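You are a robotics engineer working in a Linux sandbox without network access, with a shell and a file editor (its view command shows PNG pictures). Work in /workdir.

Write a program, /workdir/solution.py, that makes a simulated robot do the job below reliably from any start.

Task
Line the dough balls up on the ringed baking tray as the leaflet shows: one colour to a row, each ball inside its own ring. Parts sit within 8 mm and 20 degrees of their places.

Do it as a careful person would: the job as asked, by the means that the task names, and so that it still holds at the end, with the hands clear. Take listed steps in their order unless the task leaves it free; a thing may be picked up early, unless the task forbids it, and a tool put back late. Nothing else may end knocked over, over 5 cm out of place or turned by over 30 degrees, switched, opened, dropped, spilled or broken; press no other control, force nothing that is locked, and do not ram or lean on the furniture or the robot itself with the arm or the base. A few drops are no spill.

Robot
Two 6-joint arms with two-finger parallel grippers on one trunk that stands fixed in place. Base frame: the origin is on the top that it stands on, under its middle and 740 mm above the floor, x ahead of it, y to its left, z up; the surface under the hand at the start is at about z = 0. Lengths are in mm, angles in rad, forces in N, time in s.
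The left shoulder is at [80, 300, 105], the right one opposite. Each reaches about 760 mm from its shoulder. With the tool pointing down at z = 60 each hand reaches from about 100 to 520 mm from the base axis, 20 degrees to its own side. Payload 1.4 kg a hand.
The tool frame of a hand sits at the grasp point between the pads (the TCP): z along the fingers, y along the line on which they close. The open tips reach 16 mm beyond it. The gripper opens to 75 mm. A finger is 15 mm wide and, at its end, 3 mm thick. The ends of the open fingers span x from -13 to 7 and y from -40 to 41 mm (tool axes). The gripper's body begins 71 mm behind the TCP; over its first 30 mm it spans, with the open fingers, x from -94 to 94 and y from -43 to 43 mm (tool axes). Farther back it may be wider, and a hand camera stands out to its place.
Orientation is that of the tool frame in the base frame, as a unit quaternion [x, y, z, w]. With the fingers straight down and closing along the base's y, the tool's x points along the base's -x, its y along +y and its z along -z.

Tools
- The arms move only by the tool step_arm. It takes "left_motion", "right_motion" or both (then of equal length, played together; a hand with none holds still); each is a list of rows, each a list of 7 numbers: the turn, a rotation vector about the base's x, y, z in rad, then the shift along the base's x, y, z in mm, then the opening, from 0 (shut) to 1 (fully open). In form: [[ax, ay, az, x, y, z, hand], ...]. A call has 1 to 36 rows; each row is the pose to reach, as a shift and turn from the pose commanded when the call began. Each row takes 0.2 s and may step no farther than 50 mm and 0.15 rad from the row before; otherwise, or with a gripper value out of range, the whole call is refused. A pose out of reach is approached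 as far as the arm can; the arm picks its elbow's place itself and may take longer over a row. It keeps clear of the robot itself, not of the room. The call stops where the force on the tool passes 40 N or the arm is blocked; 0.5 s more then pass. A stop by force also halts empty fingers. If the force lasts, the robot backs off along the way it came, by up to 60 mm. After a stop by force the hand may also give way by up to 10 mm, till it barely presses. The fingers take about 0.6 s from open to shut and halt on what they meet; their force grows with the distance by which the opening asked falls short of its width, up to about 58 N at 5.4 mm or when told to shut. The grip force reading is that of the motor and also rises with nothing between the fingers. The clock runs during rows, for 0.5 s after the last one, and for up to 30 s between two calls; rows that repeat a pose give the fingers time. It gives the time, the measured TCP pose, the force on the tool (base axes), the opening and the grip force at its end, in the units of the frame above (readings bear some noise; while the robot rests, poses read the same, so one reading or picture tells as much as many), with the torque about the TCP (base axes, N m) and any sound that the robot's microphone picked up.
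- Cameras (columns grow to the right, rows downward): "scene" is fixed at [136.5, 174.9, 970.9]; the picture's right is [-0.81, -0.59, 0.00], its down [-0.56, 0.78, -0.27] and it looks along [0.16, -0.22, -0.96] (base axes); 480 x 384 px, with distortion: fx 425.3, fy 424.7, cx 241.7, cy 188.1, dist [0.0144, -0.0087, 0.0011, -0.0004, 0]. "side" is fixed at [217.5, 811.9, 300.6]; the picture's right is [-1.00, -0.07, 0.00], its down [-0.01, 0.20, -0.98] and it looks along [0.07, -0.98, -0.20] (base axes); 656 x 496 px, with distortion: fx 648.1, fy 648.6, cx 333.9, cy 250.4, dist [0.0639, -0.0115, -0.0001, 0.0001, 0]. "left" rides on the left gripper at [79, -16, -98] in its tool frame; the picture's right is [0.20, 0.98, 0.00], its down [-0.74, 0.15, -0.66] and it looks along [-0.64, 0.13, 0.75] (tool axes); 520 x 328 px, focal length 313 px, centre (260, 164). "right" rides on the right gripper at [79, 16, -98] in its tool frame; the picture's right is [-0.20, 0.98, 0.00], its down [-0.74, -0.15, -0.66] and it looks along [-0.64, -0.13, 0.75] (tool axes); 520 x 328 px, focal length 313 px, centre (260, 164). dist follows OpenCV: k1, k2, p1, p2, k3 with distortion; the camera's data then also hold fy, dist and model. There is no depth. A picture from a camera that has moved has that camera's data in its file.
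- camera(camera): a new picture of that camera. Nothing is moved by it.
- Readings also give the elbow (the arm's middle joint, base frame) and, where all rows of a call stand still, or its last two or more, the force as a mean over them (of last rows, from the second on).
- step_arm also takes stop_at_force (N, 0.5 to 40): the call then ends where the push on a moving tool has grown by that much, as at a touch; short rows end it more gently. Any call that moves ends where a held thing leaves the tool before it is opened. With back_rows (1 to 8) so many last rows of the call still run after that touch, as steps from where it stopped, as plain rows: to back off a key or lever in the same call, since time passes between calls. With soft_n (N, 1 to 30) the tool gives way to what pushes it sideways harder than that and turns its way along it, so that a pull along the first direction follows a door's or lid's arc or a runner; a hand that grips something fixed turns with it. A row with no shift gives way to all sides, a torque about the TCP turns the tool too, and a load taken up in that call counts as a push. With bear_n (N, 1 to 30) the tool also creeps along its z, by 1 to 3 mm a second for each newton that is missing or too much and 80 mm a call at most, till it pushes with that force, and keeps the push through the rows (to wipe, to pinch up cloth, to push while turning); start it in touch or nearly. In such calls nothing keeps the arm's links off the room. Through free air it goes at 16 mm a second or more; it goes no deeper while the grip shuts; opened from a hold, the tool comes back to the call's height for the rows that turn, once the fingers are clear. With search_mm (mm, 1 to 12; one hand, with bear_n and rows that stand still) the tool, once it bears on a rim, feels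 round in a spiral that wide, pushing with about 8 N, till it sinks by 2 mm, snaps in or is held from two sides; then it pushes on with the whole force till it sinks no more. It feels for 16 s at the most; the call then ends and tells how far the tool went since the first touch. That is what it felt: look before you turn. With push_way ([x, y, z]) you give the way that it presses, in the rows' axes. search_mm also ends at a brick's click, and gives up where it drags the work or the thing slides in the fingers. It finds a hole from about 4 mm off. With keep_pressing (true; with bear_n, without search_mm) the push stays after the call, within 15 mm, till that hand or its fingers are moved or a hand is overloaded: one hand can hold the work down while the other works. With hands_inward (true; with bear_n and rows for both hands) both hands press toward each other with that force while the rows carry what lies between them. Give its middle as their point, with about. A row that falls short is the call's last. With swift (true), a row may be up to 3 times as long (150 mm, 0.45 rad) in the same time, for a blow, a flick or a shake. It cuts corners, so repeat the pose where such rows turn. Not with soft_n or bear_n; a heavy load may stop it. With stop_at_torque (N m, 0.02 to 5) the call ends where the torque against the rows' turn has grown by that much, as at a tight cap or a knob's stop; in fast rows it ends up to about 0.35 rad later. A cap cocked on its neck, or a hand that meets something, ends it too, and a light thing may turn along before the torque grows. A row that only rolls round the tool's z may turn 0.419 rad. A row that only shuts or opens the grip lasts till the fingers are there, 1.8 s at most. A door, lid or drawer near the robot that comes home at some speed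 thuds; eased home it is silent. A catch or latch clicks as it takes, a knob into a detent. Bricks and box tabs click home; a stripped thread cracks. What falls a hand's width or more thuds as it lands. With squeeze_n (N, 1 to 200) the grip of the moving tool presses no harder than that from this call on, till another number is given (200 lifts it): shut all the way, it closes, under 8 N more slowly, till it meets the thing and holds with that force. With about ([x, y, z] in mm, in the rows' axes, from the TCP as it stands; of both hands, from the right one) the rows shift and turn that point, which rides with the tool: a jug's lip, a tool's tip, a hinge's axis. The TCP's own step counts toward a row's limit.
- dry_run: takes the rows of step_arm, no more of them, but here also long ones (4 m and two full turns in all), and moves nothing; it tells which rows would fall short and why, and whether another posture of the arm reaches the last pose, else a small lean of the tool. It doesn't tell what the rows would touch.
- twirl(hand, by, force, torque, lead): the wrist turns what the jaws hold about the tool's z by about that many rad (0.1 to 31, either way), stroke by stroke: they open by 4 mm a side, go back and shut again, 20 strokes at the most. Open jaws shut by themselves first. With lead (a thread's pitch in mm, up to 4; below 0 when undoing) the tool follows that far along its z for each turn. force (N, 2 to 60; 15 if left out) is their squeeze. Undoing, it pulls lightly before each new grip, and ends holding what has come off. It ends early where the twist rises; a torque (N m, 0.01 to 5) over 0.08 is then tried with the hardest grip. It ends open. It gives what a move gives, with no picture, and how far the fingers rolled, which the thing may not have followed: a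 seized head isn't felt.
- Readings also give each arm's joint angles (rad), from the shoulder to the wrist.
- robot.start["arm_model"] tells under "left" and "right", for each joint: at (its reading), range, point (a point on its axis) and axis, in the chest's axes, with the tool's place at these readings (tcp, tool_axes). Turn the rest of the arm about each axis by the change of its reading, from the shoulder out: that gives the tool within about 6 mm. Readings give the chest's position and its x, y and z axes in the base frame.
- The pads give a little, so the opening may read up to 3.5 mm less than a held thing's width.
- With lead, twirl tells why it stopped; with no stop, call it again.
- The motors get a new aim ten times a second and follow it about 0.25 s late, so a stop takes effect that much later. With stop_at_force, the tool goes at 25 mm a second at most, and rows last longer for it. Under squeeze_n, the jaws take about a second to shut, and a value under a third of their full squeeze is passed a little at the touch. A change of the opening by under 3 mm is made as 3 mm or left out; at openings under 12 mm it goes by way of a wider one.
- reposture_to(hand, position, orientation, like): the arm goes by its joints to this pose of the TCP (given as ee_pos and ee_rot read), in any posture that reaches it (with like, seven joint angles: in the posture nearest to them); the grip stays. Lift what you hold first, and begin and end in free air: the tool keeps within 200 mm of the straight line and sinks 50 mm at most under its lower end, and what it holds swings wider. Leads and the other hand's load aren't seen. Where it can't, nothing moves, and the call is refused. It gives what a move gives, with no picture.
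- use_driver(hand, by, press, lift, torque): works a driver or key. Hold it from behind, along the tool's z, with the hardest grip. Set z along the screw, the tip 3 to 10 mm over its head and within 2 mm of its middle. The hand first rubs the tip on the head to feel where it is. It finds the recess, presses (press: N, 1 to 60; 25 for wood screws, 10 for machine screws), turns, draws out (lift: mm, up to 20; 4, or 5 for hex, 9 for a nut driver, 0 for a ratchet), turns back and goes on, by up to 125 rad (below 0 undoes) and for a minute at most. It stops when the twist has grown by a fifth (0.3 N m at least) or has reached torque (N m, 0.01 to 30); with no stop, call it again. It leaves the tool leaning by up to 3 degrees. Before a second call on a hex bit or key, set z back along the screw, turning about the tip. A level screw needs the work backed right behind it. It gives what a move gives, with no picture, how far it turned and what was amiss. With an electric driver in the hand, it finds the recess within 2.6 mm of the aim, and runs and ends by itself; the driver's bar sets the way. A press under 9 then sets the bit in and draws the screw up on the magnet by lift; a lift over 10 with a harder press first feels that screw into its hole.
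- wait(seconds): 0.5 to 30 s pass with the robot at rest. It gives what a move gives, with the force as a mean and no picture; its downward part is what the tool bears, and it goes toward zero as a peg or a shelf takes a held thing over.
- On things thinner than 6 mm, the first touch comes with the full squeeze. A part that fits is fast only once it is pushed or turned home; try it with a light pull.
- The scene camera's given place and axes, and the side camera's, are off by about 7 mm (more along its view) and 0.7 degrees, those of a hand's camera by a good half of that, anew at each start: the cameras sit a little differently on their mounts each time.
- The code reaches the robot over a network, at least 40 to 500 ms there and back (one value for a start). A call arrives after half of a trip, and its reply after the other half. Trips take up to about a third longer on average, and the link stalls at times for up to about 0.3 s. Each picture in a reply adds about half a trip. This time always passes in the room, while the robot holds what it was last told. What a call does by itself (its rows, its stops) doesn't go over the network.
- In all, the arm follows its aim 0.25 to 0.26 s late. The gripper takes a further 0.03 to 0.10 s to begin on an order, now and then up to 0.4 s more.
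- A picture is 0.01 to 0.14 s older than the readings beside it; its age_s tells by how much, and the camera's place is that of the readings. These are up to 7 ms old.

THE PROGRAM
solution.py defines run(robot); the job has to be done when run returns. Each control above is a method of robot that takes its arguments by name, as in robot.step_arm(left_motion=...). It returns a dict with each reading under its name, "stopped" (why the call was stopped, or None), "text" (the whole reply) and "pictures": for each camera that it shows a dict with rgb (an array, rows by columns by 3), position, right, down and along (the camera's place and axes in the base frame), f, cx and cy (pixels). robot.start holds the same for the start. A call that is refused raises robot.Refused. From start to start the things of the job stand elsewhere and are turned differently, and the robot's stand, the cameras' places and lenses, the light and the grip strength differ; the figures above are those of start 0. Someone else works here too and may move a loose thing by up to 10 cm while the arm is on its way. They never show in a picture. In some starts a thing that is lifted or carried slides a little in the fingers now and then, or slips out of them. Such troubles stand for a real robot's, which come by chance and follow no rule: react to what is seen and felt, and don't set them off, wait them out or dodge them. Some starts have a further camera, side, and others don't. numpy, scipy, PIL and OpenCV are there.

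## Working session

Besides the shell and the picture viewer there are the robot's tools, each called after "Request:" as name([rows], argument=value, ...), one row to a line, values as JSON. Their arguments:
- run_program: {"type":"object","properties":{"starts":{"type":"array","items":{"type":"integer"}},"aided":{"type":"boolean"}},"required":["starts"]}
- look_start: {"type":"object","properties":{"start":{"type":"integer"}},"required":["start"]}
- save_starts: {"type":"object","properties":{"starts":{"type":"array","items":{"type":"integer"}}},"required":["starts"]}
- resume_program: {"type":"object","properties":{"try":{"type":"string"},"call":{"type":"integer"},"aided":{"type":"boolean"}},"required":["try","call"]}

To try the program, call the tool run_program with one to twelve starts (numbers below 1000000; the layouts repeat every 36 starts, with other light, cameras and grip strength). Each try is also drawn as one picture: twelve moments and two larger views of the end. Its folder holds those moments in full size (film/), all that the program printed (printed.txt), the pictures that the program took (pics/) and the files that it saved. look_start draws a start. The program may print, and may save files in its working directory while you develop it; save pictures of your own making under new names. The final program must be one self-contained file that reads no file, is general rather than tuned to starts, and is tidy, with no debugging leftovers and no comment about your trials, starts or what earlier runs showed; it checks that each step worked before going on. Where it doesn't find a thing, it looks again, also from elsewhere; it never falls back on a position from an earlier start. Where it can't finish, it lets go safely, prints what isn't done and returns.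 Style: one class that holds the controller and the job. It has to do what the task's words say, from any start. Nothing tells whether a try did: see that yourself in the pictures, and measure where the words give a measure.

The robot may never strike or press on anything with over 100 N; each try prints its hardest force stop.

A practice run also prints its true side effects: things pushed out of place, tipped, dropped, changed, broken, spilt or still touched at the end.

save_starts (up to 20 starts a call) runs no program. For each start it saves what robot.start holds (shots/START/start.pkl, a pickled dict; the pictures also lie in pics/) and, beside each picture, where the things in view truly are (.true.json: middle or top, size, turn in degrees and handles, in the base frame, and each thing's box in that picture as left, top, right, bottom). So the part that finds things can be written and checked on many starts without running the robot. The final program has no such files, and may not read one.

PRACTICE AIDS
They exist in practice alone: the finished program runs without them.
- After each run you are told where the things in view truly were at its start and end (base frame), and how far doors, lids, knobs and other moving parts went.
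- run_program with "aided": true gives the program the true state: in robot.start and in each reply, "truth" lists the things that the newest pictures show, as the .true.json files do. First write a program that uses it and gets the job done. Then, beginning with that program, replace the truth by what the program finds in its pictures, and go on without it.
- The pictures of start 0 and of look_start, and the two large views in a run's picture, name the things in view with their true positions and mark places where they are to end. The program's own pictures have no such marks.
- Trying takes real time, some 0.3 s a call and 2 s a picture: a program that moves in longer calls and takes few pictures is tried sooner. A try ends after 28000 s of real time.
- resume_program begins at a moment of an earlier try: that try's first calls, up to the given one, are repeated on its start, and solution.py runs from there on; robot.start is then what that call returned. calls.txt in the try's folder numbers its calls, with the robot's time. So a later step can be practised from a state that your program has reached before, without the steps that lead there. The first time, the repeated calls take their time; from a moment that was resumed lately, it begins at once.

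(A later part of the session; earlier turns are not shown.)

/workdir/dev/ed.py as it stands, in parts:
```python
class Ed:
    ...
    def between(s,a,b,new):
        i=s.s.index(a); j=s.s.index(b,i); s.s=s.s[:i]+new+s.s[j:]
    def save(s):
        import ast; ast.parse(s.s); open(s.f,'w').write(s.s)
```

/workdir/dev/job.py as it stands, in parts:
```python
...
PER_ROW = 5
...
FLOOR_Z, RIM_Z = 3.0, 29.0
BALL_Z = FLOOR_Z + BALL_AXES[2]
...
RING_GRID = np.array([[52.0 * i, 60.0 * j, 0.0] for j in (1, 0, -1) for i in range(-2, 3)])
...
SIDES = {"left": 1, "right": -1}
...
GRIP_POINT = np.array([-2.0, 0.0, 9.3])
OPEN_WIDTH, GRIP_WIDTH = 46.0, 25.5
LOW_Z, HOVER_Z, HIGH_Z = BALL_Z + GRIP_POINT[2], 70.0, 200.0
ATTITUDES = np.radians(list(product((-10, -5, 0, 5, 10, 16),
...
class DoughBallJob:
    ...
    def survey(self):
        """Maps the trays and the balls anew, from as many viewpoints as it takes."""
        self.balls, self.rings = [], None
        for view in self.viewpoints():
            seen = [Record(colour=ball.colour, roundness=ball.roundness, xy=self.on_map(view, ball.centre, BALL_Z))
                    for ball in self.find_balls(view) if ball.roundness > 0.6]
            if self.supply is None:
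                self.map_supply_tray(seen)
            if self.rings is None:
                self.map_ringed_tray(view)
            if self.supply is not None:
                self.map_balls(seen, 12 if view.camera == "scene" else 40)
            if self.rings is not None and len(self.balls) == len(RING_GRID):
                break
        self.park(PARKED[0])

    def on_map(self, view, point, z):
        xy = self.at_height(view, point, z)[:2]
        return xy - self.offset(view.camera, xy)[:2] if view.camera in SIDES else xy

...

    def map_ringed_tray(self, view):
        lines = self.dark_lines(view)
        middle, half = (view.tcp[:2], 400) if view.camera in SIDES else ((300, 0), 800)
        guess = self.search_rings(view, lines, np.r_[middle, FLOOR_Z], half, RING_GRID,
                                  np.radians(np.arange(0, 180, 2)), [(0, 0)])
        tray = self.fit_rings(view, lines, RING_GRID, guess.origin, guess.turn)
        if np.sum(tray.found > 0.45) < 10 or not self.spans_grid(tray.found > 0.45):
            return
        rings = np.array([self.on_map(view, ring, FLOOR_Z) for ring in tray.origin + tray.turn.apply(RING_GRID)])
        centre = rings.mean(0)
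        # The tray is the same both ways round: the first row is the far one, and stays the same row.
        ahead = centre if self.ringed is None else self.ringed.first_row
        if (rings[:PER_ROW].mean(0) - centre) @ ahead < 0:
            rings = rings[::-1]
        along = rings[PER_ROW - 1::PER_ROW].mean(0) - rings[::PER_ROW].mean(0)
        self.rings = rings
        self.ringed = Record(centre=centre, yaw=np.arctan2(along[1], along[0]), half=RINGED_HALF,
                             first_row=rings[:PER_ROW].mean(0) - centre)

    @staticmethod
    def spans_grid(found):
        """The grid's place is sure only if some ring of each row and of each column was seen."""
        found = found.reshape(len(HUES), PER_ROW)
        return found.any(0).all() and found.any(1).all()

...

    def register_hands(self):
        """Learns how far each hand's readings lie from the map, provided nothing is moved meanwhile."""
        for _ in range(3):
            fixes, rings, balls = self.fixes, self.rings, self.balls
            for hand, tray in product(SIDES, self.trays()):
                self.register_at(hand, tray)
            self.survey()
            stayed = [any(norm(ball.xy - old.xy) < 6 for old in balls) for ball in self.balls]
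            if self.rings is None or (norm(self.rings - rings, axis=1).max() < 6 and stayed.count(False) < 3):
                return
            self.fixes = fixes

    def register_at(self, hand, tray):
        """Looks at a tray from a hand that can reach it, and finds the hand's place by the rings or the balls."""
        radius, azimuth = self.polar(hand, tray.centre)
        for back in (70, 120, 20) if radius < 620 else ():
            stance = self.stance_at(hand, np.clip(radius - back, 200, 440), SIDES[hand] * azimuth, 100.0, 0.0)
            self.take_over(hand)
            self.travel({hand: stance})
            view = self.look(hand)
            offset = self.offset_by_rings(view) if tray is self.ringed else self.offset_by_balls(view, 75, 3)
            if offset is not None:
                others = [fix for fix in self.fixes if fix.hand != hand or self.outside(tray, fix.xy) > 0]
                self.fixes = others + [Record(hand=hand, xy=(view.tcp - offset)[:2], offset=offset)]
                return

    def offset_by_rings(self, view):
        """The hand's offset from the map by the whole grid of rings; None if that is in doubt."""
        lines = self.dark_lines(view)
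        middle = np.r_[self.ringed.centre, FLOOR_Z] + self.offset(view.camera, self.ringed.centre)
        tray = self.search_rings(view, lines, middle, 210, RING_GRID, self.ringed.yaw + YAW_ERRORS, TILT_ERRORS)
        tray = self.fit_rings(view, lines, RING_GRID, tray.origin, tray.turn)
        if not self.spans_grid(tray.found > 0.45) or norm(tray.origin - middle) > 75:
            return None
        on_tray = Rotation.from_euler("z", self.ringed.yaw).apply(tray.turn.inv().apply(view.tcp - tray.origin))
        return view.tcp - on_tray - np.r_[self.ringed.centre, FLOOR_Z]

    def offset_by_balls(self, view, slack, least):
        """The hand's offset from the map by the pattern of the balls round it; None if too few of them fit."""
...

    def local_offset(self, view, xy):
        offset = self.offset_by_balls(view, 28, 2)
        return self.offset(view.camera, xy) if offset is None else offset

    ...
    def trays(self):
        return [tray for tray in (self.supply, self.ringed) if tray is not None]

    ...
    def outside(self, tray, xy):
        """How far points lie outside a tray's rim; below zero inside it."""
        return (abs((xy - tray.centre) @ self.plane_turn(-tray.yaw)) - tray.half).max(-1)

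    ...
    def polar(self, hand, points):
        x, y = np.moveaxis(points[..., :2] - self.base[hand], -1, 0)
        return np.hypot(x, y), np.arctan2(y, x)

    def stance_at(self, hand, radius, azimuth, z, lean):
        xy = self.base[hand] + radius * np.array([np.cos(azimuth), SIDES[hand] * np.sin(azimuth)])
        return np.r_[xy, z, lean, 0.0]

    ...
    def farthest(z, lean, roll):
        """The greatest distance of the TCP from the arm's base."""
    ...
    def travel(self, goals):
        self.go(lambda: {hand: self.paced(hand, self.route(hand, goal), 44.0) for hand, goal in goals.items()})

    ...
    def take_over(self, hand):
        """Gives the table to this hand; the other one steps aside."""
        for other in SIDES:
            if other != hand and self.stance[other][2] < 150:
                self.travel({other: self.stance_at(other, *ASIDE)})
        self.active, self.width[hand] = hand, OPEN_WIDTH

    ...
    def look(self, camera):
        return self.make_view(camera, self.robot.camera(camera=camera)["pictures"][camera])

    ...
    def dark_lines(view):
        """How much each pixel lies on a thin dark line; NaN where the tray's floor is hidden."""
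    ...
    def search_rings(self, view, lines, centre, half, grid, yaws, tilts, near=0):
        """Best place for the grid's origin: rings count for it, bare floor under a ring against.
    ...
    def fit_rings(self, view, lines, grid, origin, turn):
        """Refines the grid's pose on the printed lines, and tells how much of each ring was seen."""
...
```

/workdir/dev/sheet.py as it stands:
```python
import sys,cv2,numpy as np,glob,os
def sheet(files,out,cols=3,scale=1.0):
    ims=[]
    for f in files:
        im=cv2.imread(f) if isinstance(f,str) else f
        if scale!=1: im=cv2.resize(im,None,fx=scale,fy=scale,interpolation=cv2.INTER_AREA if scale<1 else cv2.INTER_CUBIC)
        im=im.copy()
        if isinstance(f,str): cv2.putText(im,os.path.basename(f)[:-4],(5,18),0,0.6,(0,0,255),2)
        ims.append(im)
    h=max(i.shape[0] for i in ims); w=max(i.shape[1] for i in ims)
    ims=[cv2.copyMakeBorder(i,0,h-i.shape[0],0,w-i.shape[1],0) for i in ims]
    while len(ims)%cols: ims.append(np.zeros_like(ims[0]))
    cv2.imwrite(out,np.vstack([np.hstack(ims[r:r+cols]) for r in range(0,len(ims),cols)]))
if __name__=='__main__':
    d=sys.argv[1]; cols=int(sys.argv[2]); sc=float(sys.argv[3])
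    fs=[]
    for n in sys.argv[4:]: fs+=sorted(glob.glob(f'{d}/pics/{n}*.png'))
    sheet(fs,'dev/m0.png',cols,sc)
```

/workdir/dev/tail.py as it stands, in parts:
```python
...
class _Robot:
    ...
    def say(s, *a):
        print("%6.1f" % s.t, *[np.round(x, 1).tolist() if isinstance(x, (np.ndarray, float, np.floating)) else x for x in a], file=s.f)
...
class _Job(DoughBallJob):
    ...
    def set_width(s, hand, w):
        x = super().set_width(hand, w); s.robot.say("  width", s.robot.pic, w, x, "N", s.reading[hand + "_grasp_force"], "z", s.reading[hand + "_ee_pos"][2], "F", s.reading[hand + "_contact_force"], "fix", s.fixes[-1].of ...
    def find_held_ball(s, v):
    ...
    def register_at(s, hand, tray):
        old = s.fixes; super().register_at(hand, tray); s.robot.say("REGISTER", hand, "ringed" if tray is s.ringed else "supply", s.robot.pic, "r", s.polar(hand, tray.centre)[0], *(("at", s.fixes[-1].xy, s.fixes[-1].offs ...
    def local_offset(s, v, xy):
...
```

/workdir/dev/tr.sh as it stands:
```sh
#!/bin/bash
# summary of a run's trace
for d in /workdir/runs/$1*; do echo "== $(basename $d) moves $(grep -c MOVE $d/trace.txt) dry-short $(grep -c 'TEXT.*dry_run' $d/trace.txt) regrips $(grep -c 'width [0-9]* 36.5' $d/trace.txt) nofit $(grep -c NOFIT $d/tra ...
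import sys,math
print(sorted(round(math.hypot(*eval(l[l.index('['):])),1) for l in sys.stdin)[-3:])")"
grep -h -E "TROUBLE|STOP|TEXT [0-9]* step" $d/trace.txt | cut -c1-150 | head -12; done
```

View /workdir/dev/m0.png

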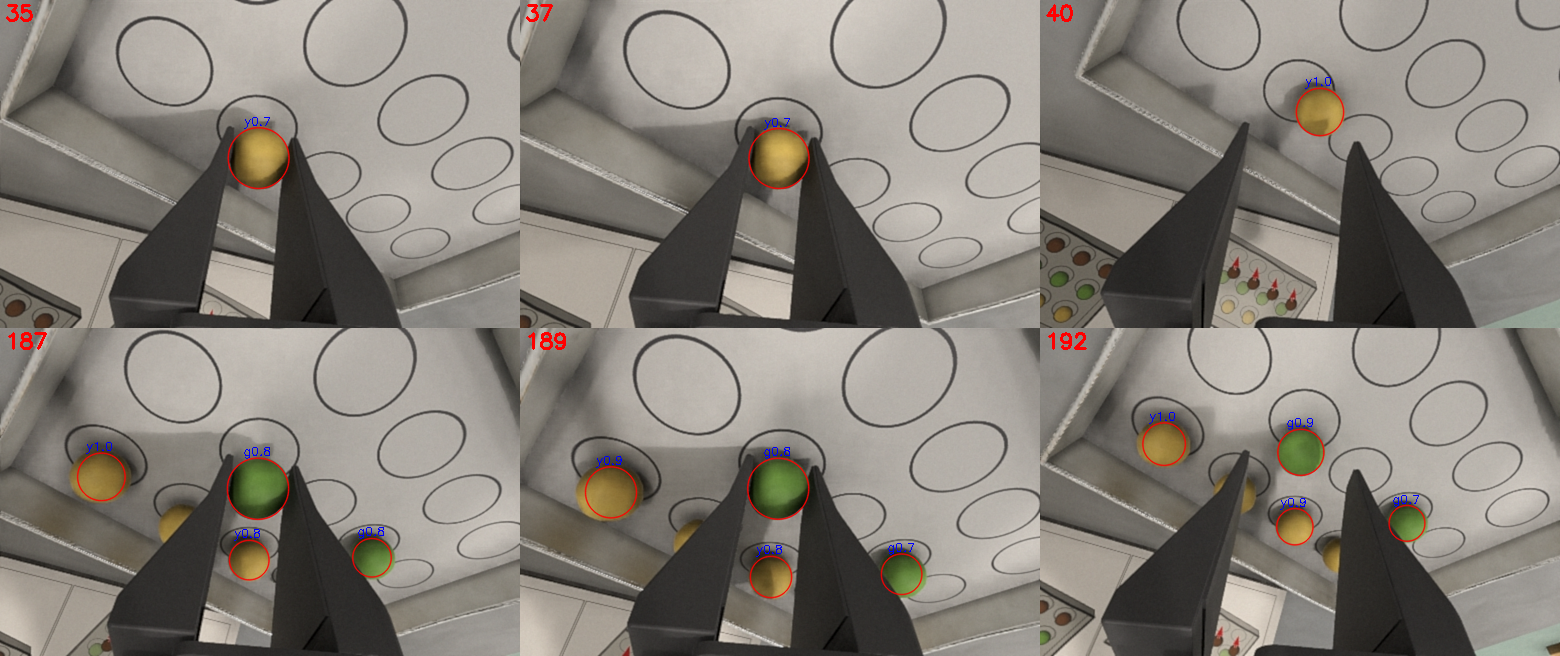

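```bash
cd /workdir; cp dev/job.py dev/job_v3.py; cat dev/ed.py; cat > dev/q.py <<'E'
from ed import Ed
rep=Ed()
rep('''            if self.rings is None:
                self.map_ringed_tray(view)
''','''            if self.rings is None:
                self.map_ringed_tray(view, seen)
''')
rep.between('    def map_ringed_tray(self, view):','        centre = rings.mean(0)\n','''    def map_ringed_tray(self, view, seen):
        """Finds the grid of rings. A ball hides part of its ring, so it vouches for it."""
        lines = self.dark_lines(view)
        middle, half = (view.tcp[:2], 400) if view.camera in SIDES else ((300, 0), 800)
        guess = self.search_rings(view, lines, np.r_[middle, FLOOR_Z], half, RING_GRID,
                                  np.radians(np.arange(0, 180, 2)), [(0, 0)])
        tray = self.fit_rings(view, lines, RING_GRID, guess.origin, guess.turn)
        rings = np.array([self.on_map(view, ring, FLOOR_Z) for ring in tray.origin + tray.turn.apply(RING_GRID)])
        sure = (tray.found > 0.45) | [any(norm(ball.xy - ring) < 8 for ball in seen) for ring in rings]
        if sure.sum() < 10 or not self.spans_grid(sure):
            return
''')
rep('''                             first_row=rings[:PER_ROW].mean(0) - centre)
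''','''                             first_row=rings[:PER_ROW].mean(0) - centre)
        # The balls on the tray must come from the same picture as the rings that they are compared with.
        self.balls = [ball for ball in self.balls if self.outside(self.ringed, ball.xy) > 20]
''')
rep.between('    def register_hands(self):','    def offset_by_rings(self, view):','''    def register_hands(self):
        """Learns how far each hand's readings lie from the map, provided nothing is moved meanwhile."""
        for _ in range(3):
            rings, balls = self.rings, self.balls
            visits = [(self.register_at(hand, tray), tray) for hand, tray in product(SIDES, self.trays())]
            self.survey()
            if self.rings is None:
                return
            stayed = [any(norm(ball.xy - old.xy) < 6 for old in balls) for ball in self.balls]
            if norm(self.rings - rings, axis=1).max() < 6 and stayed.count(False) < 3:
                break
        for new, tray in visits:
            if new is not None:
                self.fixes = [fix for fix in self.fixes if fix.hand != new.hand or self.outside(tray, fix.xy) > 0]
        self.fixes += [new for new, _ in visits if new is not None]

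    def register_at(self, hand, tray):
        """Looks at a tray from a hand that can reach it, and finds the hand's place by the rings or the balls."""
        radius, azimuth = self.polar(hand, tray.centre)
        if radius > 620 or sum(self.outside(tray, ball.xy) < 0 for ball in self.balls) < 3 and tray is self.supply:
            return None
        self.take_over(hand)
        for back, aside in ((70, 0), (120, 0.12), (20, -0.12)):
            out = np.clip(radius - back, 200, self.farthest(SURVEY_Z, 0, 0) - 15)
            self.travel({hand: self.stance_at(hand, out, SIDES[hand] * azimuth + aside, SURVEY_Z, 0.0)})
            view = self.look(hand)
            offset = self.offset_by_rings(view) if tray is self.ringed else self.offset_by_balls(view, 75, 3)
            if offset is not None:
                return Record(hand=hand, xy=(view.tcp - offset)[:2], offset=offset)
        return None

''')
rep('LOW_Z, HOVER_Z, HIGH_Z = BALL_Z + GRIP_POINT[2], 70.0, 200.0','LOW_Z, HOVER_Z, SURVEY_Z, HIGH_Z = BALL_Z + GRIP_POINT[2], 70.0, 100.0, 200.0')
rep.save()
s=open('/workdir/dev/tail.py').read()
s=s.replace('"fix", s.fixes[-1].offset)','"fix", s.fixes[-1].offset if s.fixes else None)')
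a=s.index('        old = s.fixes; super().register_at'); b=s.index('    def local_offset')
s=s[:a]+'''        f = super().register_at(hand, tray); s.robot.say("REGISTER", hand, "ringed" if tray is s.ringed else "supply", s.robot.pic, "r", s.polar(hand, tray.centre)[0], *(("at", f.xy, f.offset) if f else ("none",))); return f
'''+s[b:]
open('/workdir/dev/tail.py','w').write(s)
E
python3 dev/q.py; grep -n "centre = rings.mean" -A3 -B3 dev/job.py; grep -n "def offset_by_rings" dev/job.py; grep -h "REGISTER\|local" runs/023_start7/trace.txt | head -12 | cut -c1-140
```

```text
class Ed:
    def __init__(s,f='/workdir/dev/job.py'): s.f=f; s.s=open(f).read()
    def __call__(s,a,b):
        assert s.s.count(a)==1,(s.s.count(a),a)
        s.s=s.s.replace(a,b)
    def between(s,a,b,new):
        i=s.s.index(a); j=s.s.index(b,i); s.s=s.s[:i]+new+s.s[j:]
    def save(s):
        import ast; ast.parse(s.s); open(s.f,'w').write(s.s)
357-        sure = (tray.found > 0.45) | [any(norm(ball.xy - ring) < 8 for ball in seen) for ring in rings]
358-        if sure.sum() < 10 or not self.spans_grid(sure):
359-            return
360:        centre = rings.mean(0)
361-        # The tray is the same both ways round: the first row is the far one, and stays the same row.
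362-        ahead = centre if self.ringed is None else self.ringed.first_row
363-        if (rings[:PER_ROW].mean(0) - centre) @ ahead < 0:
423:    def offset_by_rings(self, view):
  15.8 REGISTER left supply 8 r 330.4 at [188.6, 109.3] [9.6, -27.0, 0.0]
  19.8 REGISTER left ringed 10 r 249.8 at [228.6, 385.3] [5.7, 13.7, -1.3]
  31.1 REGISTER right supply 14 r 368.9 at [194.7, -53.4] [9.0, 14.3, -0.1]
  31.1 REGISTER right ringed 14 r 754.6 none
  49.0    local [4.9, -27.4, -0.1] prior [9.5, -25.2, -0.1]
  61.3    local [5.9, 10.1, -1.2] prior [5.9, 10.1, -1.2]
  73.5    local [5.0, -26.5, 0.4] prior [8.5, -26.0, 0.1]
  86.0    local [7.7, 12.5, -2.3] prior [7.7, 12.5, -2.3]
  98.9    local [7.2, -25.2, 0.7] prior [5.3, -24.1, 0.4]
 114.7    local [15.1, 8.3, -2.2] prior [7.1, 12.3, -2.1]
 125.8    local [12.8, -17.5, 0.7] prior [6.0, -20.4, 0.6]
 138.4    local [6.3, 14.7, -2.2] prior [6.3, 14.7, -2.2]
```

```bash
cd /workdir; cat dev/job.py dev/tail.py > solution.py; python3 -c "import solution"; cat dev/ev.py
```

```text
"""usage: echo '<truly at the end line>' | python3 ev.py"""
import sys,re,numpy as np
for line in sys.stdin:
    P=[(np.array(eval(m[0])),float(m[1])) for m in re.findall(r'(\[[^\]]*\]), turned (-?[\d.]+)',line)]
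    if not P: continue
    (c,y),B=P[0],np.array([p[0] for p in P[1:]]); y=np.radians(y)
    L=(B[:,:2]-c[:2])@[[np.cos(y),-np.sin(y)],[np.sin(y),np.cos(y)]]
    G=np.round(L/[52,60]); d=np.linalg.norm(L-G*[52,60],axis=1)
    print(len(B),'rows',G[:,1].astype(int).tolist(),'distinct',len({tuple(g) for g in G}),'max %.1f'%d.max())
```

Request:
run_program(starts=[14,19,0,25,30,34])

```text
start 14: the program ran to its end; ended at 906 s after 746 calls; force stops 0; side effects: none; picture: runs/024_start14/film.png
truly, at the start (base frame, mm): ringed baking tray middle [327.0, 206.0, 14.0], turned 166.0 degrees; chilled dough ball middle [277.0, -143.0, 16.0], turned -15.0 degrees; chilled dough ball middle [400.0, -94.0, 16.0], turned 82.0 degrees; chilled dough ball middle [329.0, -211.0, 16.0], turned 128.0 degrees; chilled dough ball middle [387.0, -215.0, 16.0], turned -139.0 degrees; chilled dough ball middle [332.0, -148.0, 16.0], turned -94.0 degrees; chilled dough ball middle [445.0, -282.0, 16.0], turned -5.0 degrees; chilled dough ball middle [394.0, -154.0, 16.0], turned -162.0 degrees; chilled dough ball middle [384.0, -276.0, 16.0], turned -112.0 degrees; chilled dough ball middle [336.0, -87.0, 16.0], turned -175.0 degrees; chilled dough ball middle [264.0, -267.0, 16.0], turned -113.0 degrees; chilled dough ball middle [272.0, -208.0, 16.0], turned -91.0 degrees; chilled dough ball middle [325.0, -274.0, 16.0], turned -71.0 degrees; chilled dough ball middle [452.0, -158.0, 16.0], turned -21.0 degrees; chilled dough ball middle [281.0, -82.0, 16.0], turned 173.0 degrees; chilled dough ball middle [456.0, -96.0, 16.0], turned -47.0 degrees
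truly, at the end (base frame, mm): ringed baking tray middle [327.0, 206.0, 14.0], turned 166.0 degrees; chilled dough ball middle [442.0, 241.0, 16.0], turned 136.0 degrees; chilled dough ball middle [240.0, 287.0, 16.0], turned -115.0 degrees; chilled dough ball middle [342.0, 265.0, 16.0], turned -62.0 degrees; chilled dough ball middle [290.0, 277.0, 16.0], turned 45.0 degrees; chilled dough ball middle [393.0, 252.0, 16.0], turned 54.0 degrees; chilled dough ball middle [428.0, 182.0, 16.0], turned 176.0 degrees; chilled dough ball middle [226.0, 231.0, 16.0], turned -177.0 degrees; chilled dough ball middle [275.0, 218.0, 16.0], turned 59.0 degrees; chilled dough ball middle [377.0, 194.0, 16.0], turned -34.0 degrees; chilled dough ball middle [330.0, 207.0, 16.0], turned -48.0 degrees; chilled dough ball middle [311.0, 149.0, 16.0], turned 14.0 degrees; chilled dough ball middle [413.0, 124.0, 16.0], turned 126.0 degrees; chilled dough ball middle [214.0, 174.0, 16.0], turned 67.0 degrees; chilled dough ball middle [364.0, 136.0, 16.0], turned 98.0 degrees; chilled dough ball middle [263.0, 161.0, 16.0], turned -149.0 degrees
Done: each ball lies in a ring of its colour's row.

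start 19: the program ran to its end; ended at 731 s after 514 calls; force stops 0; side effects: none; picture: runs/024_start19/film.png
truly, at the start (base frame, mm): ringed baking tray middle [305.0, 176.0, 14.0], turned -79.0 degrees; chilled dough ball middle [234.0, -174.0, 16.0], turned -5.0 degrees; chilled dough ball middle [347.0, -104.0, 16.0], turned 92.0 degrees; chilled dough ball middle [298.0, -232.0, 16.0], turned 139.0 degrees; chilled dough ball middle [355.0, -225.0, 16.0], turned -129.0 degrees; chilled dough ball middle [289.0, -169.0, 16.0], turned -83.0 degrees; chilled dough ball middle [424.0, -281.0, 16.0], turned 5.0 degrees; chilled dough ball middle [352.0, -164.0, 16.0], turned -152.0 degrees; chilled dough ball middle [364.0, -286.0, 16.0], turned -102.0 degrees; chilled dough ball middle [282.0, -108.0, 16.0], turned -165.0 degrees; chilled dough ball middle [244.0, -298.0, 16.0], turned -102.0 degrees; chilled dough ball middle [241.0, -239.0, 16.0], turned -80.0 degrees; chilled dough ball middle [305.0, -294.0, 16.0], turned -61.0 degrees; chilled dough ball middle [409.0, -158.0, 16.0], turned -11.0 degrees; chilled dough ball middle [227.0, -113.0, 16.0], turned -177.0 degrees; chilled dough ball middle [402.0, -95.0, 16.0], turned -37.0 degrees
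truly, at the end (base frame, mm): ringed baking tray middle [305.0, 176.0, 14.0], turned -79.0 degrees; chilled dough ball middle [374.0, 134.0, 16.0], turned 102.0 degrees; chilled dough ball middle [344.0, 288.0, 16.0], turned 145.0 degrees; chilled dough ball middle [365.0, 186.0, 16.0], turned 117.0 degrees; chilled dough ball middle [386.0, 85.0, 16.0], turned 173.0 degrees; chilled dough ball middle [355.0, 238.0, 16.0], turned -16.0 degrees; chilled dough ball middle [303.0, 174.0, 16.0], turned 83.0 degrees; chilled dough ball middle [324.0, 75.0, 16.0], turned -47.0 degrees; chilled dough ball middle [316.0, 126.0, 16.0], turned -139.0 degrees; chilled dough ball middle [285.0, 278.0, 16.0], turned -39.0 degrees; chilled dough ball middle [297.0, 225.0, 16.0], turned -66.0 degrees; chilled dough ball middle [256.0, 114.0, 16.0], turned -128.0 degrees; chilled dough ball middle [235.0, 215.0, 16.0], turned -1.0 degrees; chilled dough ball middle [226.0, 267.0, 16.0], turned 20.0 degrees; chilled dough ball middle [244.0, 166.0, 16.0], turned -54.0 degrees; chilled dough ball middle [267.0, 64.0, 16.0], turned 8.0 degrees
Done: each ball lies in a ring of its colour's row.

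start 0: the program ran to its end; ended at 812 s after 550 calls; force stops 0; side effects: none; picture: runs/024_start0/film.png
truly, at the start (base frame, mm): ringed baking tray middle [291.0, 172.0, 14.0], turned 170.0 degrees; chilled dough ball middle [288.0, -100.0, 16.0], turned -12.0 degrees; chilled dough ball middle [408.0, -45.0, 16.0], turned 85.0 degrees; chilled dough ball middle [343.0, -166.0, 16.0], turned 131.0 degrees; chilled dough ball middle [401.0, -167.0, 16.0], turned -136.0 degrees; chilled dough ball middle [343.0, -103.0, 16.0], turned -90.0 degrees; chilled dough ball middle [463.0, -231.0, 16.0], turned -2.0 degrees; chilled dough ball middle [406.0, -105.0, 16.0], turned -159.0 degrees; chilled dough ball middle [402.0, -228.0, 16.0], turned -109.0 degrees; chilled dough ball middle [343.0, -41.0, 16.0], turned -172.0 degrees; chilled dough ball middle [282.0, -225.0, 16.0], turned -110.0 degrees; chilled dough ball middle [286.0, -166.0, 16.0], turned -88.0 degrees; chilled dough ball middle [343.0, -229.0, 16.0], turned -68.0 degrees; chilled dough ball middle [463.0, -106.0, 16.0], turned -18.0 degrees; chilled dough ball middle [288.0, -40.0, 16.0], turned 176.0 degrees; chilled dough ball middle [464.0, -43.0, 16.0], turned -44.0 degrees
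truly, at the end (base frame, mm): ringed baking tray middle [291.0, 172.0, 14.0], turned 170.0 degrees; chilled dough ball middle [251.0, 242.0, 16.0], turned 101.0 degrees; chilled dough ball middle [200.0, 251.0, 16.0], turned 144.0 degrees; chilled dough ball middle [405.0, 213.0, 16.0], turned 106.0 degrees; chilled dough ball middle [304.0, 232.0, 16.0], turned 6.0 degrees; chilled dough ball middle [354.0, 222.0, 16.0], turned 51.0 degrees; chilled dough ball middle [393.0, 154.0, 16.0], turned -26.0 degrees; chilled dough ball middle [292.0, 173.0, 16.0], turned 177.0 degrees; chilled dough ball middle [342.0, 163.0, 16.0], turned 40.0 degrees; chilled dough ball middle [239.0, 183.0, 16.0], turned -63.0 degrees; chilled dough ball middle [189.0, 192.0, 16.0], turned 39.0 degrees; chilled dough ball middle [384.0, 95.0, 16.0], turned 36.0 degrees; chilled dough ball middle [179.0, 133.0, 16.0], turned -101.0 degrees; chilled dough ball middle [282.0, 113.0, 16.0], turned 17.0 degrees; chilled dough ball middle [331.0, 104.0, 16.0], turned -164.0 degrees; chilled dough ball middle [230.0, 123.0, 16.0], turned -7.0 degrees
Done: each ball lies in a ring of its colour's row.

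start 25: the program ran to its end; ended at 938 s after 588 calls; force stops 16, the hardest at 48 N; side effects: none; picture: runs/024_start25/film.png
truly, at the start (base frame, mm): ringed baking tray middle [301.0, 195.0, 14.0], turned -75.0 degrees; chilled dough ball middle [195.0, -216.0, 16.0], turned -4.0 degrees; chilled dough ball middle [307.0, -145.0, 16.0], turned 93.0 degrees; chilled dough ball middle [259.0, -273.0, 16.0], turned 139.0 degrees; chilled dough ball middle [317.0, -266.0, 16.0], turned -128.0 degrees; chilled dough ball middle [250.0, -211.0, 16.0], turned -83.0 degrees; chilled dough ball middle [387.0, -321.0, 16.0], turned 6.0 degrees; chilled dough ball middle [313.0, -205.0, 16.0], turned -151.0 degrees; chilled dough ball middle [326.0, -327.0, 16.0], turned -101.0 degrees; chilled dough ball middle [243.0, -150.0, 16.0], turned -164.0 degrees; chilled dough ball middle [206.0, -340.0, 16.0], turned -102.0 degrees; chilled dough ball middle [203.0, -281.0, 16.0], turned -80.0 degrees; chilled dough ball middle [268.0, -336.0, 16.0], turned -60.0 degrees; chilled dough ball middle [370.0, -198.0, 16.0], turned -10.0 degrees; chilled dough ball middle [188.0, -156.0, 16.0], turned -176.0 degrees; chilled dough ball middle [363.0, -135.0, 16.0], turned -36.0 degrees
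truly, at the end (base frame, mm): ringed baking tray middle [304.0, 183.0, 14.0], turned -75.0 degrees; chilled dough ball middle [377.0, 148.0, 16.0], turned 177.0 degrees; chilled dough ball middle [183.0, -147.0, 16.0], turned 113.0 degrees; chilled dough ball middle [331.0, 82.0, 16.0], turned 96.0 degrees; chilled dough ball middle [362.0, 196.0, 16.0], turned 48.0 degrees; chilled dough ball middle [260.0, 117.0, 16.0], turned -134.0 degrees; chilled dough ball middle [387.0, -321.0, 16.0], turned 6.0 degrees; chilled dough ball middle [313.0, -205.0, 16.0], turned -151.0 degrees; chilled dough ball middle [326.0, -327.0, 16.0], turned -101.0 degrees; chilled dough ball middle [243.0, -150.0, 16.0], turned -164.0 degrees; chilled dough ball middle [206.0, -340.0, 16.0], turned -102.0 degrees; chilled dough ball middle [203.0, -281.0, 16.0], turned -80.0 degrees; chilled dough ball middle [268.0, -336.0, 16.0], turned -60.0 degrees; chilled dough ball middle [370.0, -198.0, 16.0], turned -10.0 degrees; chilled dough ball middle [246.0, -267.0, 16.0], turned 170.0 degrees; chilled dough ball middle [363.0, -135.0, 16.0], turned -36.0 degrees
gs are from after the stop); the commanded pose is now the measured one).
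Looking again: the move was cut short (stopped in row 4 (left hand): the force on the tool passed its limit at 41 N (the readings are from after the stop); the commanded pose is now the measured one).
Looking again: the move was cut short (stopped in row 3 (left hand): the force on the tool passed its limit at 48 N (the readings are from after the stop); the commanded pose is now the measured one).
Looking again: the move was cut short (stopped in row 2 (left hand): the force on the tool passed its limit at 48 N (the readings are from after the stop); the commanded pose is now the measured one).
Looking again: the move was cut short (stopped in row 2 (left hand): the force on the tool passed its limit at 45 N (the readings are from after the stop); the commanded pose is now the measured one).
Looking again: the move was cut short (stopped in row 2 (left hand): the force on the tool passed its limit at 45 N (the readings are from after the stop); the commanded pose is now the measured one).
Looking again: the move was cut short (stopped in row 2 (left hand): the force on the tool passed its limit at 42 N (the readings are from after the stop); the commanded pose is now the measured one).
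Looking again: the move was cut short (stopped in row 4 (left hand): the force on the tool passed its limit at 40 N (the readings are from after the stop); the commanded pose is now the measured one).
Looking again: the move was cut short (stopped in row 3 (left hand): the force on the tool passed its limit at 40 N (the readings are from after the stop); the commanded pose is now the measured one).
Looking again: the move was cut short (stopped in row 3 (left hand): the force on the tool passed its limit at 41 N (the readings are from after the stop); the commanded pose is now the measured one).
Looking again: the fingers do not come to rest round the yellow ball.
Looking again: the move was cut short (stopped in row 3 (left hand): the force on the tool passed its limit at 44 N (the readings are from after the stop); the commanded pose is now the measured one).
Looking again: the move was cut short (stopped in row 4 (left hand): the force on the tool passed its limit at 44 N (the readings are from after the stop); the commanded pose is now the measured one).
Not done: the yellow row lacks 3 of its 5 balls.
Not done: the green row lacks 5 of its 5 balls.
Not done: the brown row lacks 5 of its 5 balls.

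start 30: the program ran to its end; ended at 896 s after 710 calls; force stops 0; side effects: none; picture: runs/024_start30/film.png
truly, at the start (base frame, mm): ringed baking tray middle [301.0, 206.0, 14.0], turned 7.0 degrees; chilled dough ball middle [255.0, -147.0, 16.0], turned -17.0 degrees; chilled dough ball middle [380.0, -103.0, 16.0], turned 79.0 degrees; chilled dough ball middle [304.0, -217.0, 16.0], turned 126.0 degrees; chilled dough ball middle [362.0, -224.0, 16.0], turned -142.0 degrees; chilled dough ball middle [310.0, -155.0, 16.0], turned -96.0 degrees; chilled dough ball middle [417.0, -293.0, 16.0], turned -8.0 degrees; chilled dough ball middle [372.0, -163.0, 16.0], turned -165.0 degrees; chilled dough ball middle [357.0, -285.0, 16.0], turned -115.0 degrees; chilled dough ball middle [316.0, -94.0, 16.0], turned -177.0 degrees; chilled dough ball middle [237.0, -271.0, 16.0], turned -115.0 degrees; chilled dough ball middle [247.0, -212.0, 16.0], turned -93.0 degrees; chilled dough ball middle [298.0, -280.0, 16.0], turned -73.0 degrees; chilled dough ball middle [429.0, -170.0, 16.0], turned -23.0 degrees; chilled dough ball middle [261.0, -87.0, 16.0], turned 170.0 degrees; chilled dough ball middle [436.0, -107.0, 16.0], turned -50.0 degrees
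truly, at the end (base frame, mm): ringed baking tray middle [301.0, 206.0, 14.0], turned 7.0 degrees; chilled dough ball middle [347.0, 272.0, 16.0], turned -28.0 degrees; chilled dough ball middle [397.0, 277.0, 16.0], turned 50.0 degrees; chilled dough ball middle [295.0, 265.0, 16.0], turned -63.0 degrees; chilled dough ball middle [192.0, 253.0, 16.0], turned -135.0 degrees; chilled dough ball middle [245.0, 260.0, 16.0], turned 78.0 degrees; chilled dough ball middle [252.0, 198.0, 16.0], turned 143.0 degrees; chilled dough ball middle [302.0, 206.0, 16.0], turned -175.0 degrees; chilled dough ball middle [352.0, 213.0, 16.0], turned 55.0 degrees; chilled dough ball middle [201.0, 193.0, 16.0], turned -41.0 degrees; chilled dough ball middle [404.0, 219.0, 16.0], turned -84.0 degrees; chilled dough ball middle [308.0, 147.0, 16.0], turned 53.0 degrees; chilled dough ball middle [256.0, 141.0, 16.0], turned 80.0 degrees; chilled dough ball middle [361.0, 152.0, 16.0], turned -52.0 degrees; chilled dough ball middle [206.0, 133.0, 16.0], turned -70.0 degrees; chilled dough ball middle [412.0, 159.0, 16.0], turned -20.0 degrees
Done: each ball lies in a ring of its colour's row.

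start 34: the program ran to its end; ended at 896 s after 701 calls; force stops 0; side effects: none; picture: runs/024_start34/film.png
truly, at the start (base frame, mm): ringed baking tray middle [328.0, 231.0, 14.0], turned 112.0 degrees; chilled dough ball middle [257.0, -120.0, 16.0], turned -33.0 degrees; chilled dough ball middle [389.0, -112.0, 16.0], turned 64.0 degrees; chilled dough ball middle [285.0, -201.0, 16.0], turned 110.0 degrees; chilled dough ball middle [339.0, -223.0, 16.0], turned -157.0 degrees; chilled dough ball middle [308.0, -142.0, 16.0], turned -112.0 degrees; chilled dough ball middle [374.0, -304.0, 16.0], turned -23.0 degrees; chilled dough ball middle [365.0, -167.0, 16.0], turned 180.0 degrees; chilled dough ball middle [318.0, -280.0, 16.0], turned -130.0 degrees; chilled dough ball middle [330.0, -85.0, 16.0], turned 167.0 degrees; chilled dough ball middle [207.0, -234.0, 16.0], turned -131.0 degrees; chilled dough ball middle [232.0, -181.0, 16.0], turned -109.0 degrees; chilled dough ball middle [262.0, -260.0, 16.0], turned -89.0 degrees; chilled dough ball middle [419.0, -189.0, 16.0], turned -39.0 degrees; chilled dough ball middle [279.0, -63.0, 16.0], turned 155.0 degrees; chilled dough ball middle [442.0, -130.0, 16.0], turned -65.0 degrees
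truly, at the end (base frame, mm): ringed baking tray middle [328.0, 231.0, 14.0], turned 112.0 degrees; chilled dough ball middle [423.0, 157.0, 16.0], turned 83.0 degrees; chilled dough ball middle [384.0, 254.0, 16.0], turned 49.0 degrees; chilled dough ball middle [345.0, 349.0, 16.0], turned -140.0 degrees; chilled dough ball middle [365.0, 301.0, 16.0], turned -152.0 degrees; chilled dough ball middle [404.0, 205.0, 16.0], turned -16.0 degrees; chilled dough ball middle [309.0, 279.0, 16.0], turned -26.0 degrees; chilled dough ball middle [327.0, 233.0, 16.0], turned -55.0 degrees; chilled dough ball middle [289.0, 328.0, 16.0], turned 179.0 degrees; chilled dough ball middle [347.0, 184.0, 16.0], turned -54.0 degrees; chilled dough ball middle [368.0, 134.0, 16.0], turned 18.0 degrees; chilled dough ball middle [311.0, 113.0, 16.0], turned -177.0 degrees; chilled dough ball middle [252.0, 257.0, 16.0], turned 51.0 degrees; chilled dough ball middle [292.0, 161.0, 16.0], turned -89.0 degrees; chilled dough ball middle [273.0, 210.0, 16.0], turned -113.0 degrees; chilled dough ball middle [231.0, 306.0, 16.0], turned 68.0 degrees
Done: each ball lies in a ring of its colour's row.
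```

```bash
cd /workdir; dev/tr.sh 024 | cut -c1-170; grep -n "MOVE\|TROUBLE\|REGISTER" runs/024_start25/trace.txt | head -22 | cut -c1-170
```

```text
== 024_start0 moves 24 dry-short 0 regrips 0 nofit 0 worstdev [2.3, 2.4, 2.7]
== 024_start14 moves 32 dry-short 0 regrips 5 nofit 0 worstdev [3.8, 4.2, 4.7]
== 024_start19 moves 23 dry-short 0 regrips 0 nofit 0 worstdev [2.7, 2.9, 3.0]
== 024_start25 moves 23 dry-short 0 regrips 2 nofit 0 worstdev [1.6, 1.7, 2.5]
 194.4 STOP 141 stopped in row 4 (left hand): the force on the tool passed its limit at 43 N (the readings are from after the stop); the commanded pos
 194.4 TROUBLE 141 the move was cut short (stopped in row 4 (left hand): the force on the tool passed its limit at 43 N (the readings are from after t
 224.9 STOP 162 stopped in row 3 (left hand): the force on the tool passed its limit at 44 N (the readings are from after the stop); the commanded pos
 224.9 TROUBLE 162 the move was cut short (stopped in row 3 (left hand): the force on the tool passed its limit at 44 N (the readings are from after t
 255.6 STOP 183 stopped in row 3 (left hand): the force on the tool passed its limit at 41 N (the readings are from after the stop); the commanded pos
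 255.6 TROUBLE 183 the move was cut short (stopped in row 3 (left hand): the force on the tool passed its limit at 41 N (the readings are from after t
 321.1 STOP 214 stopped in row 4 (left hand): the force on the tool passed its limit at 41 N (the readings are from after the stop); the commanded pos
 321.1 TROUBLE 214 the move was cut short (stopped in row 4 (left hand): the force on the tool passed its limit at 41 N (the readings are from after t
 350.0 STOP 231 stopped in row 3 (left hand): the force on the tool passed its limit at 48 N (the readings are from after the stop); the commanded pos
 350.0 TROUBLE 231 the move was cut short (stopped in row 3 (left hand): the force on the tool passed its limit at 48 N (the readings are from after t
 380.3 STOP 248 stopped in row 2 (left hand): the force on the tool passed its limit at 48 N (the readings are from after the stop); the commanded pos
 380.3 TROUBLE 248 the move was cut short (stopped in row 2 (left hand): the force on the tool passed its limit at 48 N (the readings are from after t
== 024_start30 moves 32 dry-short 0 regrips 4 nofit 0 worstdev [2.2, 2.3, 2.4]
== 024_start34 moves 32 dry-short 0 regrips 2 nofit 0 worstdev [2.1, 2.4, 2.5]
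4:  16.4 REGISTER left supply 8 r 597.0 at [220.4, -78.1] [-2.8, 11.4, 0.0]
5:  19.4 REGISTER left ringed 10 r 277.9 at [249.4, 196.3] [-1.1, 15.1, -13.5]
6:  31.2 REGISTER right supply 14 r 239.7 at [266.0, -262.9] [-10.2, 6.9, 0.0]
7:  34.4 REGISTER right ringed 16 r 544.4 at [249.0, 45.3] [-3.3, 8.5, 3.4]
9:  43.8 MOVE right yellow [325.6, -277.4] r 266.5 [0.0, -15.0] -> [281.1, 67.3] r 428.7 [0.0, -88.0] ring 14 cost 4.1
32:  75.2 MOVE right yellow [259.2, -221.1] r 214.3 [0.0, 15.0] -> [267.6, 117.3] r 466.0 [0.0, 105.0] ring 13 cost 6.5
56: 102.8 MOVE right yellow [268.1, -283.6] r 208.7 [0.0, 15.0] -> [339.0, 82.8] r 473.6 [0.0, 105.0] ring 9 cost 7.8
80: 128.2 MOVE right brown [197.0, -164.9] r 192.4 [0.0, 33.0] -> [256.8, -276.9] r 198.1 [0.0, 15.0] ring None cost 9.6
97: 151.2 MOVE right yellow [316.2, -155.6] r 294.1 [0.0, -33.0] -> [196.5, -154.2] r 199.8 [0.0, -33.0] ring None cost 6.7
114: 179.7 MOVE left yellow [267.8, 117.1] r 276.8 [0.0, 0.0] -> [356.0, 248.2] r 300.5 [0.0, 0.0] ring 1 cost 0.0
124: 194.4 TROUBLE 141 the move was cut short (stopped in row 4 (left hand): the force on the tool passed its limit at 43 N (the readings are from after the stop); the co
128: 205.2 MOVE left yellow [279.2, 69.1] r 318.4 [0.0, 15.0] -> [356.0, 248.2] r 300.5 [0.0, 0.0] ring 1 cost 0.1
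142: 224.9 TROUBLE 162 the move was cut short (stopped in row 3 (left hand): the force on the tool passed its limit at 44 N (the readings are from after the stop); the co
146: 235.8 MOVE left yellow [339.8, 82.5] r 354.4 [0.0, 33.0] -> [383.2, 148.5] r 356.9 [0.0, 33.0] ring 3 cost 0.2
160: 255.6 TROUBLE 183 the move was cut short (stopped in row 3 (left hand): the force on the tool passed its limit at 41 N (the readings are from after the stop); the co
164: 276.5 REGISTER left supply 191 r 597.0 at [213.7, -73.1] [-1.5, 11.0, -0.1]
165: 279.5 REGISTER left ringed 193 r 277.8 at [246.6, 199.9] [-1.5, 15.1, -13.7]
166: 291.4 REGISTER right supply 197 r 239.7 at [262.1, -266.0] [-10.4, 6.7, -0.5]
167: 294.5 REGISTER right ringed 199 r 544.6 at [244.3, 42.9] [-2.3, 8.3, 3.4]
169: 303.8 MOVE left yellow [267.4, 118.0] r 275.9 [0.0, 33.0] -> [383.3, 148.5] r 357.0 [0.0, 33.0] ring 3 cost 0.2
179: 321.1 TROUBLE 214 the move was cut short (stopped in row 4 (left hand): the force on the tool passed its limit at 41 N (the readings are from after the stop); the co
183: 332.5 MOVE left yellow [267.4, 118.1] r 275.9 [0.0, -50.0] -> [356.1, 248.4] r 300.6 [0.0, -15.0] ring 1 cost 0.5
```

```bash
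cd /workdir; sed -n '1,2p;114,145p' runs/024_start25/trace.txt | cut -c1-170; python3 dev/rv.py 024_start25 10 134 136 138 140 161
```

```text
   6.5 MOUNT left [0.0, 0.0, 0.0]
   6.5 MOUNT right [-4.6, 1.1, 5.7]
 179.7 MOVE left yellow [267.8, 117.1] r 276.8 [0.0, 0.0] -> [356.0, 248.2] r 300.5 [0.0, 0.0] ring 1 cost 0.0
 187.5    local [-1.1, 14.0, -12.4] prior [-1.7, 14.4, -11.2]
 187.5    miss 134 [0.3, 0.3, -59.7] at [265.1, 131.8, 71.1] aim-read [1.0, -0.3, -1.1]
 189.8    ball raw-prior [-0.3, -0.2, 0.2] 0.97 tool [-2.6, -0.1, 27.4]
 189.8    miss 136 [0.3, -0.4, -18.1] at [265.2, 132.4, 29.7] aim-read [1.1, -0.6, 0.6]
 191.5    ball raw-prior [-1.0, 0.0, -0.2] 1.00 tool [-2.8, -0.6, 16.5]
 191.5    miss 138 [0.2, -0.9, -7.2] at [264.2, 132.9, 18.5] aim-read [2.5, -1.5, -6.3]
 193.1    ball raw-prior [-2.7, 1.5, -3.9] 1.00 tool [-1.9, -0.7, 15.0]
 193.1    miss 140 [-0.6, -0.3, -5.7] at [261.4, 134.0, 14.9] aim-read [5.5, -3.5, -10.0]
 194.4 STOP 141 stopped in row 4 (left hand): the force on the tool passed its limit at 43 N (the readings are from after the stop); the commanded pose is now the measure
 194.4 TROUBLE 141 the move was cut short (stopped in row 4 (left hand): the force on the tool passed its limit at 43 N (the readings are from after the stop); the comman
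 195.4   width 140 46.0 45.7 N 0.0 z 18.7 F [0.5, -0.8, 16.0] fix [-4.7, 7.8, 0.3]
 197.6   END False dev [-88.3, -131.1]
 205.2 SURVEY 15 empty [0, 1, 2, 3, 4, 5, 6, 7, 8, 9, 10, 11, 12, 13, 14] ('tray', [312.0, 183.0], -75, 'off', [2.5, 0.6, 302.7, 241.0, 228.9, 285.9, 415.9, 408.4, 422.3,
 205.2 MOVE left yellow [279.2, 69.1] r 318.4 [0.0, 15.0] -> [356.0, 248.2] r 300.5 [0.0, 0.0] ring 1 cost 0.1
 215.0    local [-2.8, 10.2, -9.3] prior [-2.1, 13.5, -7.2]
 215.0    miss 151 [3.4, -4.7, -51.4] at [272.7, 85.3, 65.4] aim-read [4.4, -2.7, 4.6]
 217.2    ball raw-prior [0.1, -0.8, -0.9] 0.95 tool [-2.3, 0.9, 30.7]
 217.2    miss 153 [0.7, 0.4, -21.4] at [275.4, 79.4, 34.9] aim-read [5.1, -1.5, 3.7]
 219.2    ball raw-prior [0.8, 1.4, -0.6] 0.98 tool [-4.5, 1.2, 15.4]
 219.2    miss 155 [2.1, -1.4, -6.2] at [274.5, 82.8, 19.1] aim-read [6.6, -4.5, -1.9]
 220.8    ball raw-prior [-1.0, 1.2, -2.1] 0.98 tool [-3.9, 1.1, 14.8]
 220.8    miss 157 [1.8, -1.0, -5.6] at [273.6, 83.6, 17.3] aim-read [9.7, -6.7, -6.2]
 222.3    ball raw-prior [-0.4, 1.1, -4.2] 0.98 tool [-3.4, 1.0, 14.1]
 222.3    miss 159 [1.3, -0.6, -4.9] at [272.9, 85.1, 14.1] aim-read [12.1, -9.2, -8.6]
 223.7    ball raw-prior [0.6, -0.6, -2.1] 0.98 tool [-3.9, 0.9, 14.7]
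 223.7    miss 161 [1.2, -0.7, -4.9] at [273.2, 85.4, 13.5] aim-read [12.9, -9.9, -11.7]
 224.9 STOP 162 stopped in row 3 (left hand): the force on the tool passed its limit at 44 N (the readings are from after the stop); the commanded pose is now the measure
 224.9 TROUBLE 162 the move was cut short (stopped in row 3 (left hand): the force on the tool passed its limit at 44 N (the readings are from after the stop); the comman
 225.9   width 161 46.0 45.7 N 0.1 z 19.1 F [-1.3, -2.0, 15.6] fix [-4.7, 7.8, 0.3]
 228.1   END False dev [-76.8, -179.1]
 235.8 SURVEY 15 empty [0, 1, 2, 3, 4, 5, 6, 7, 8, 9, 10, 11, 12, 13, 14] ('tray', [312.0, 183.0], -75, 'off', [1.0, 0.7, 2.6, 302.9, 241.2, 285.8, 229.0, 408.4, 416.0, 4
```

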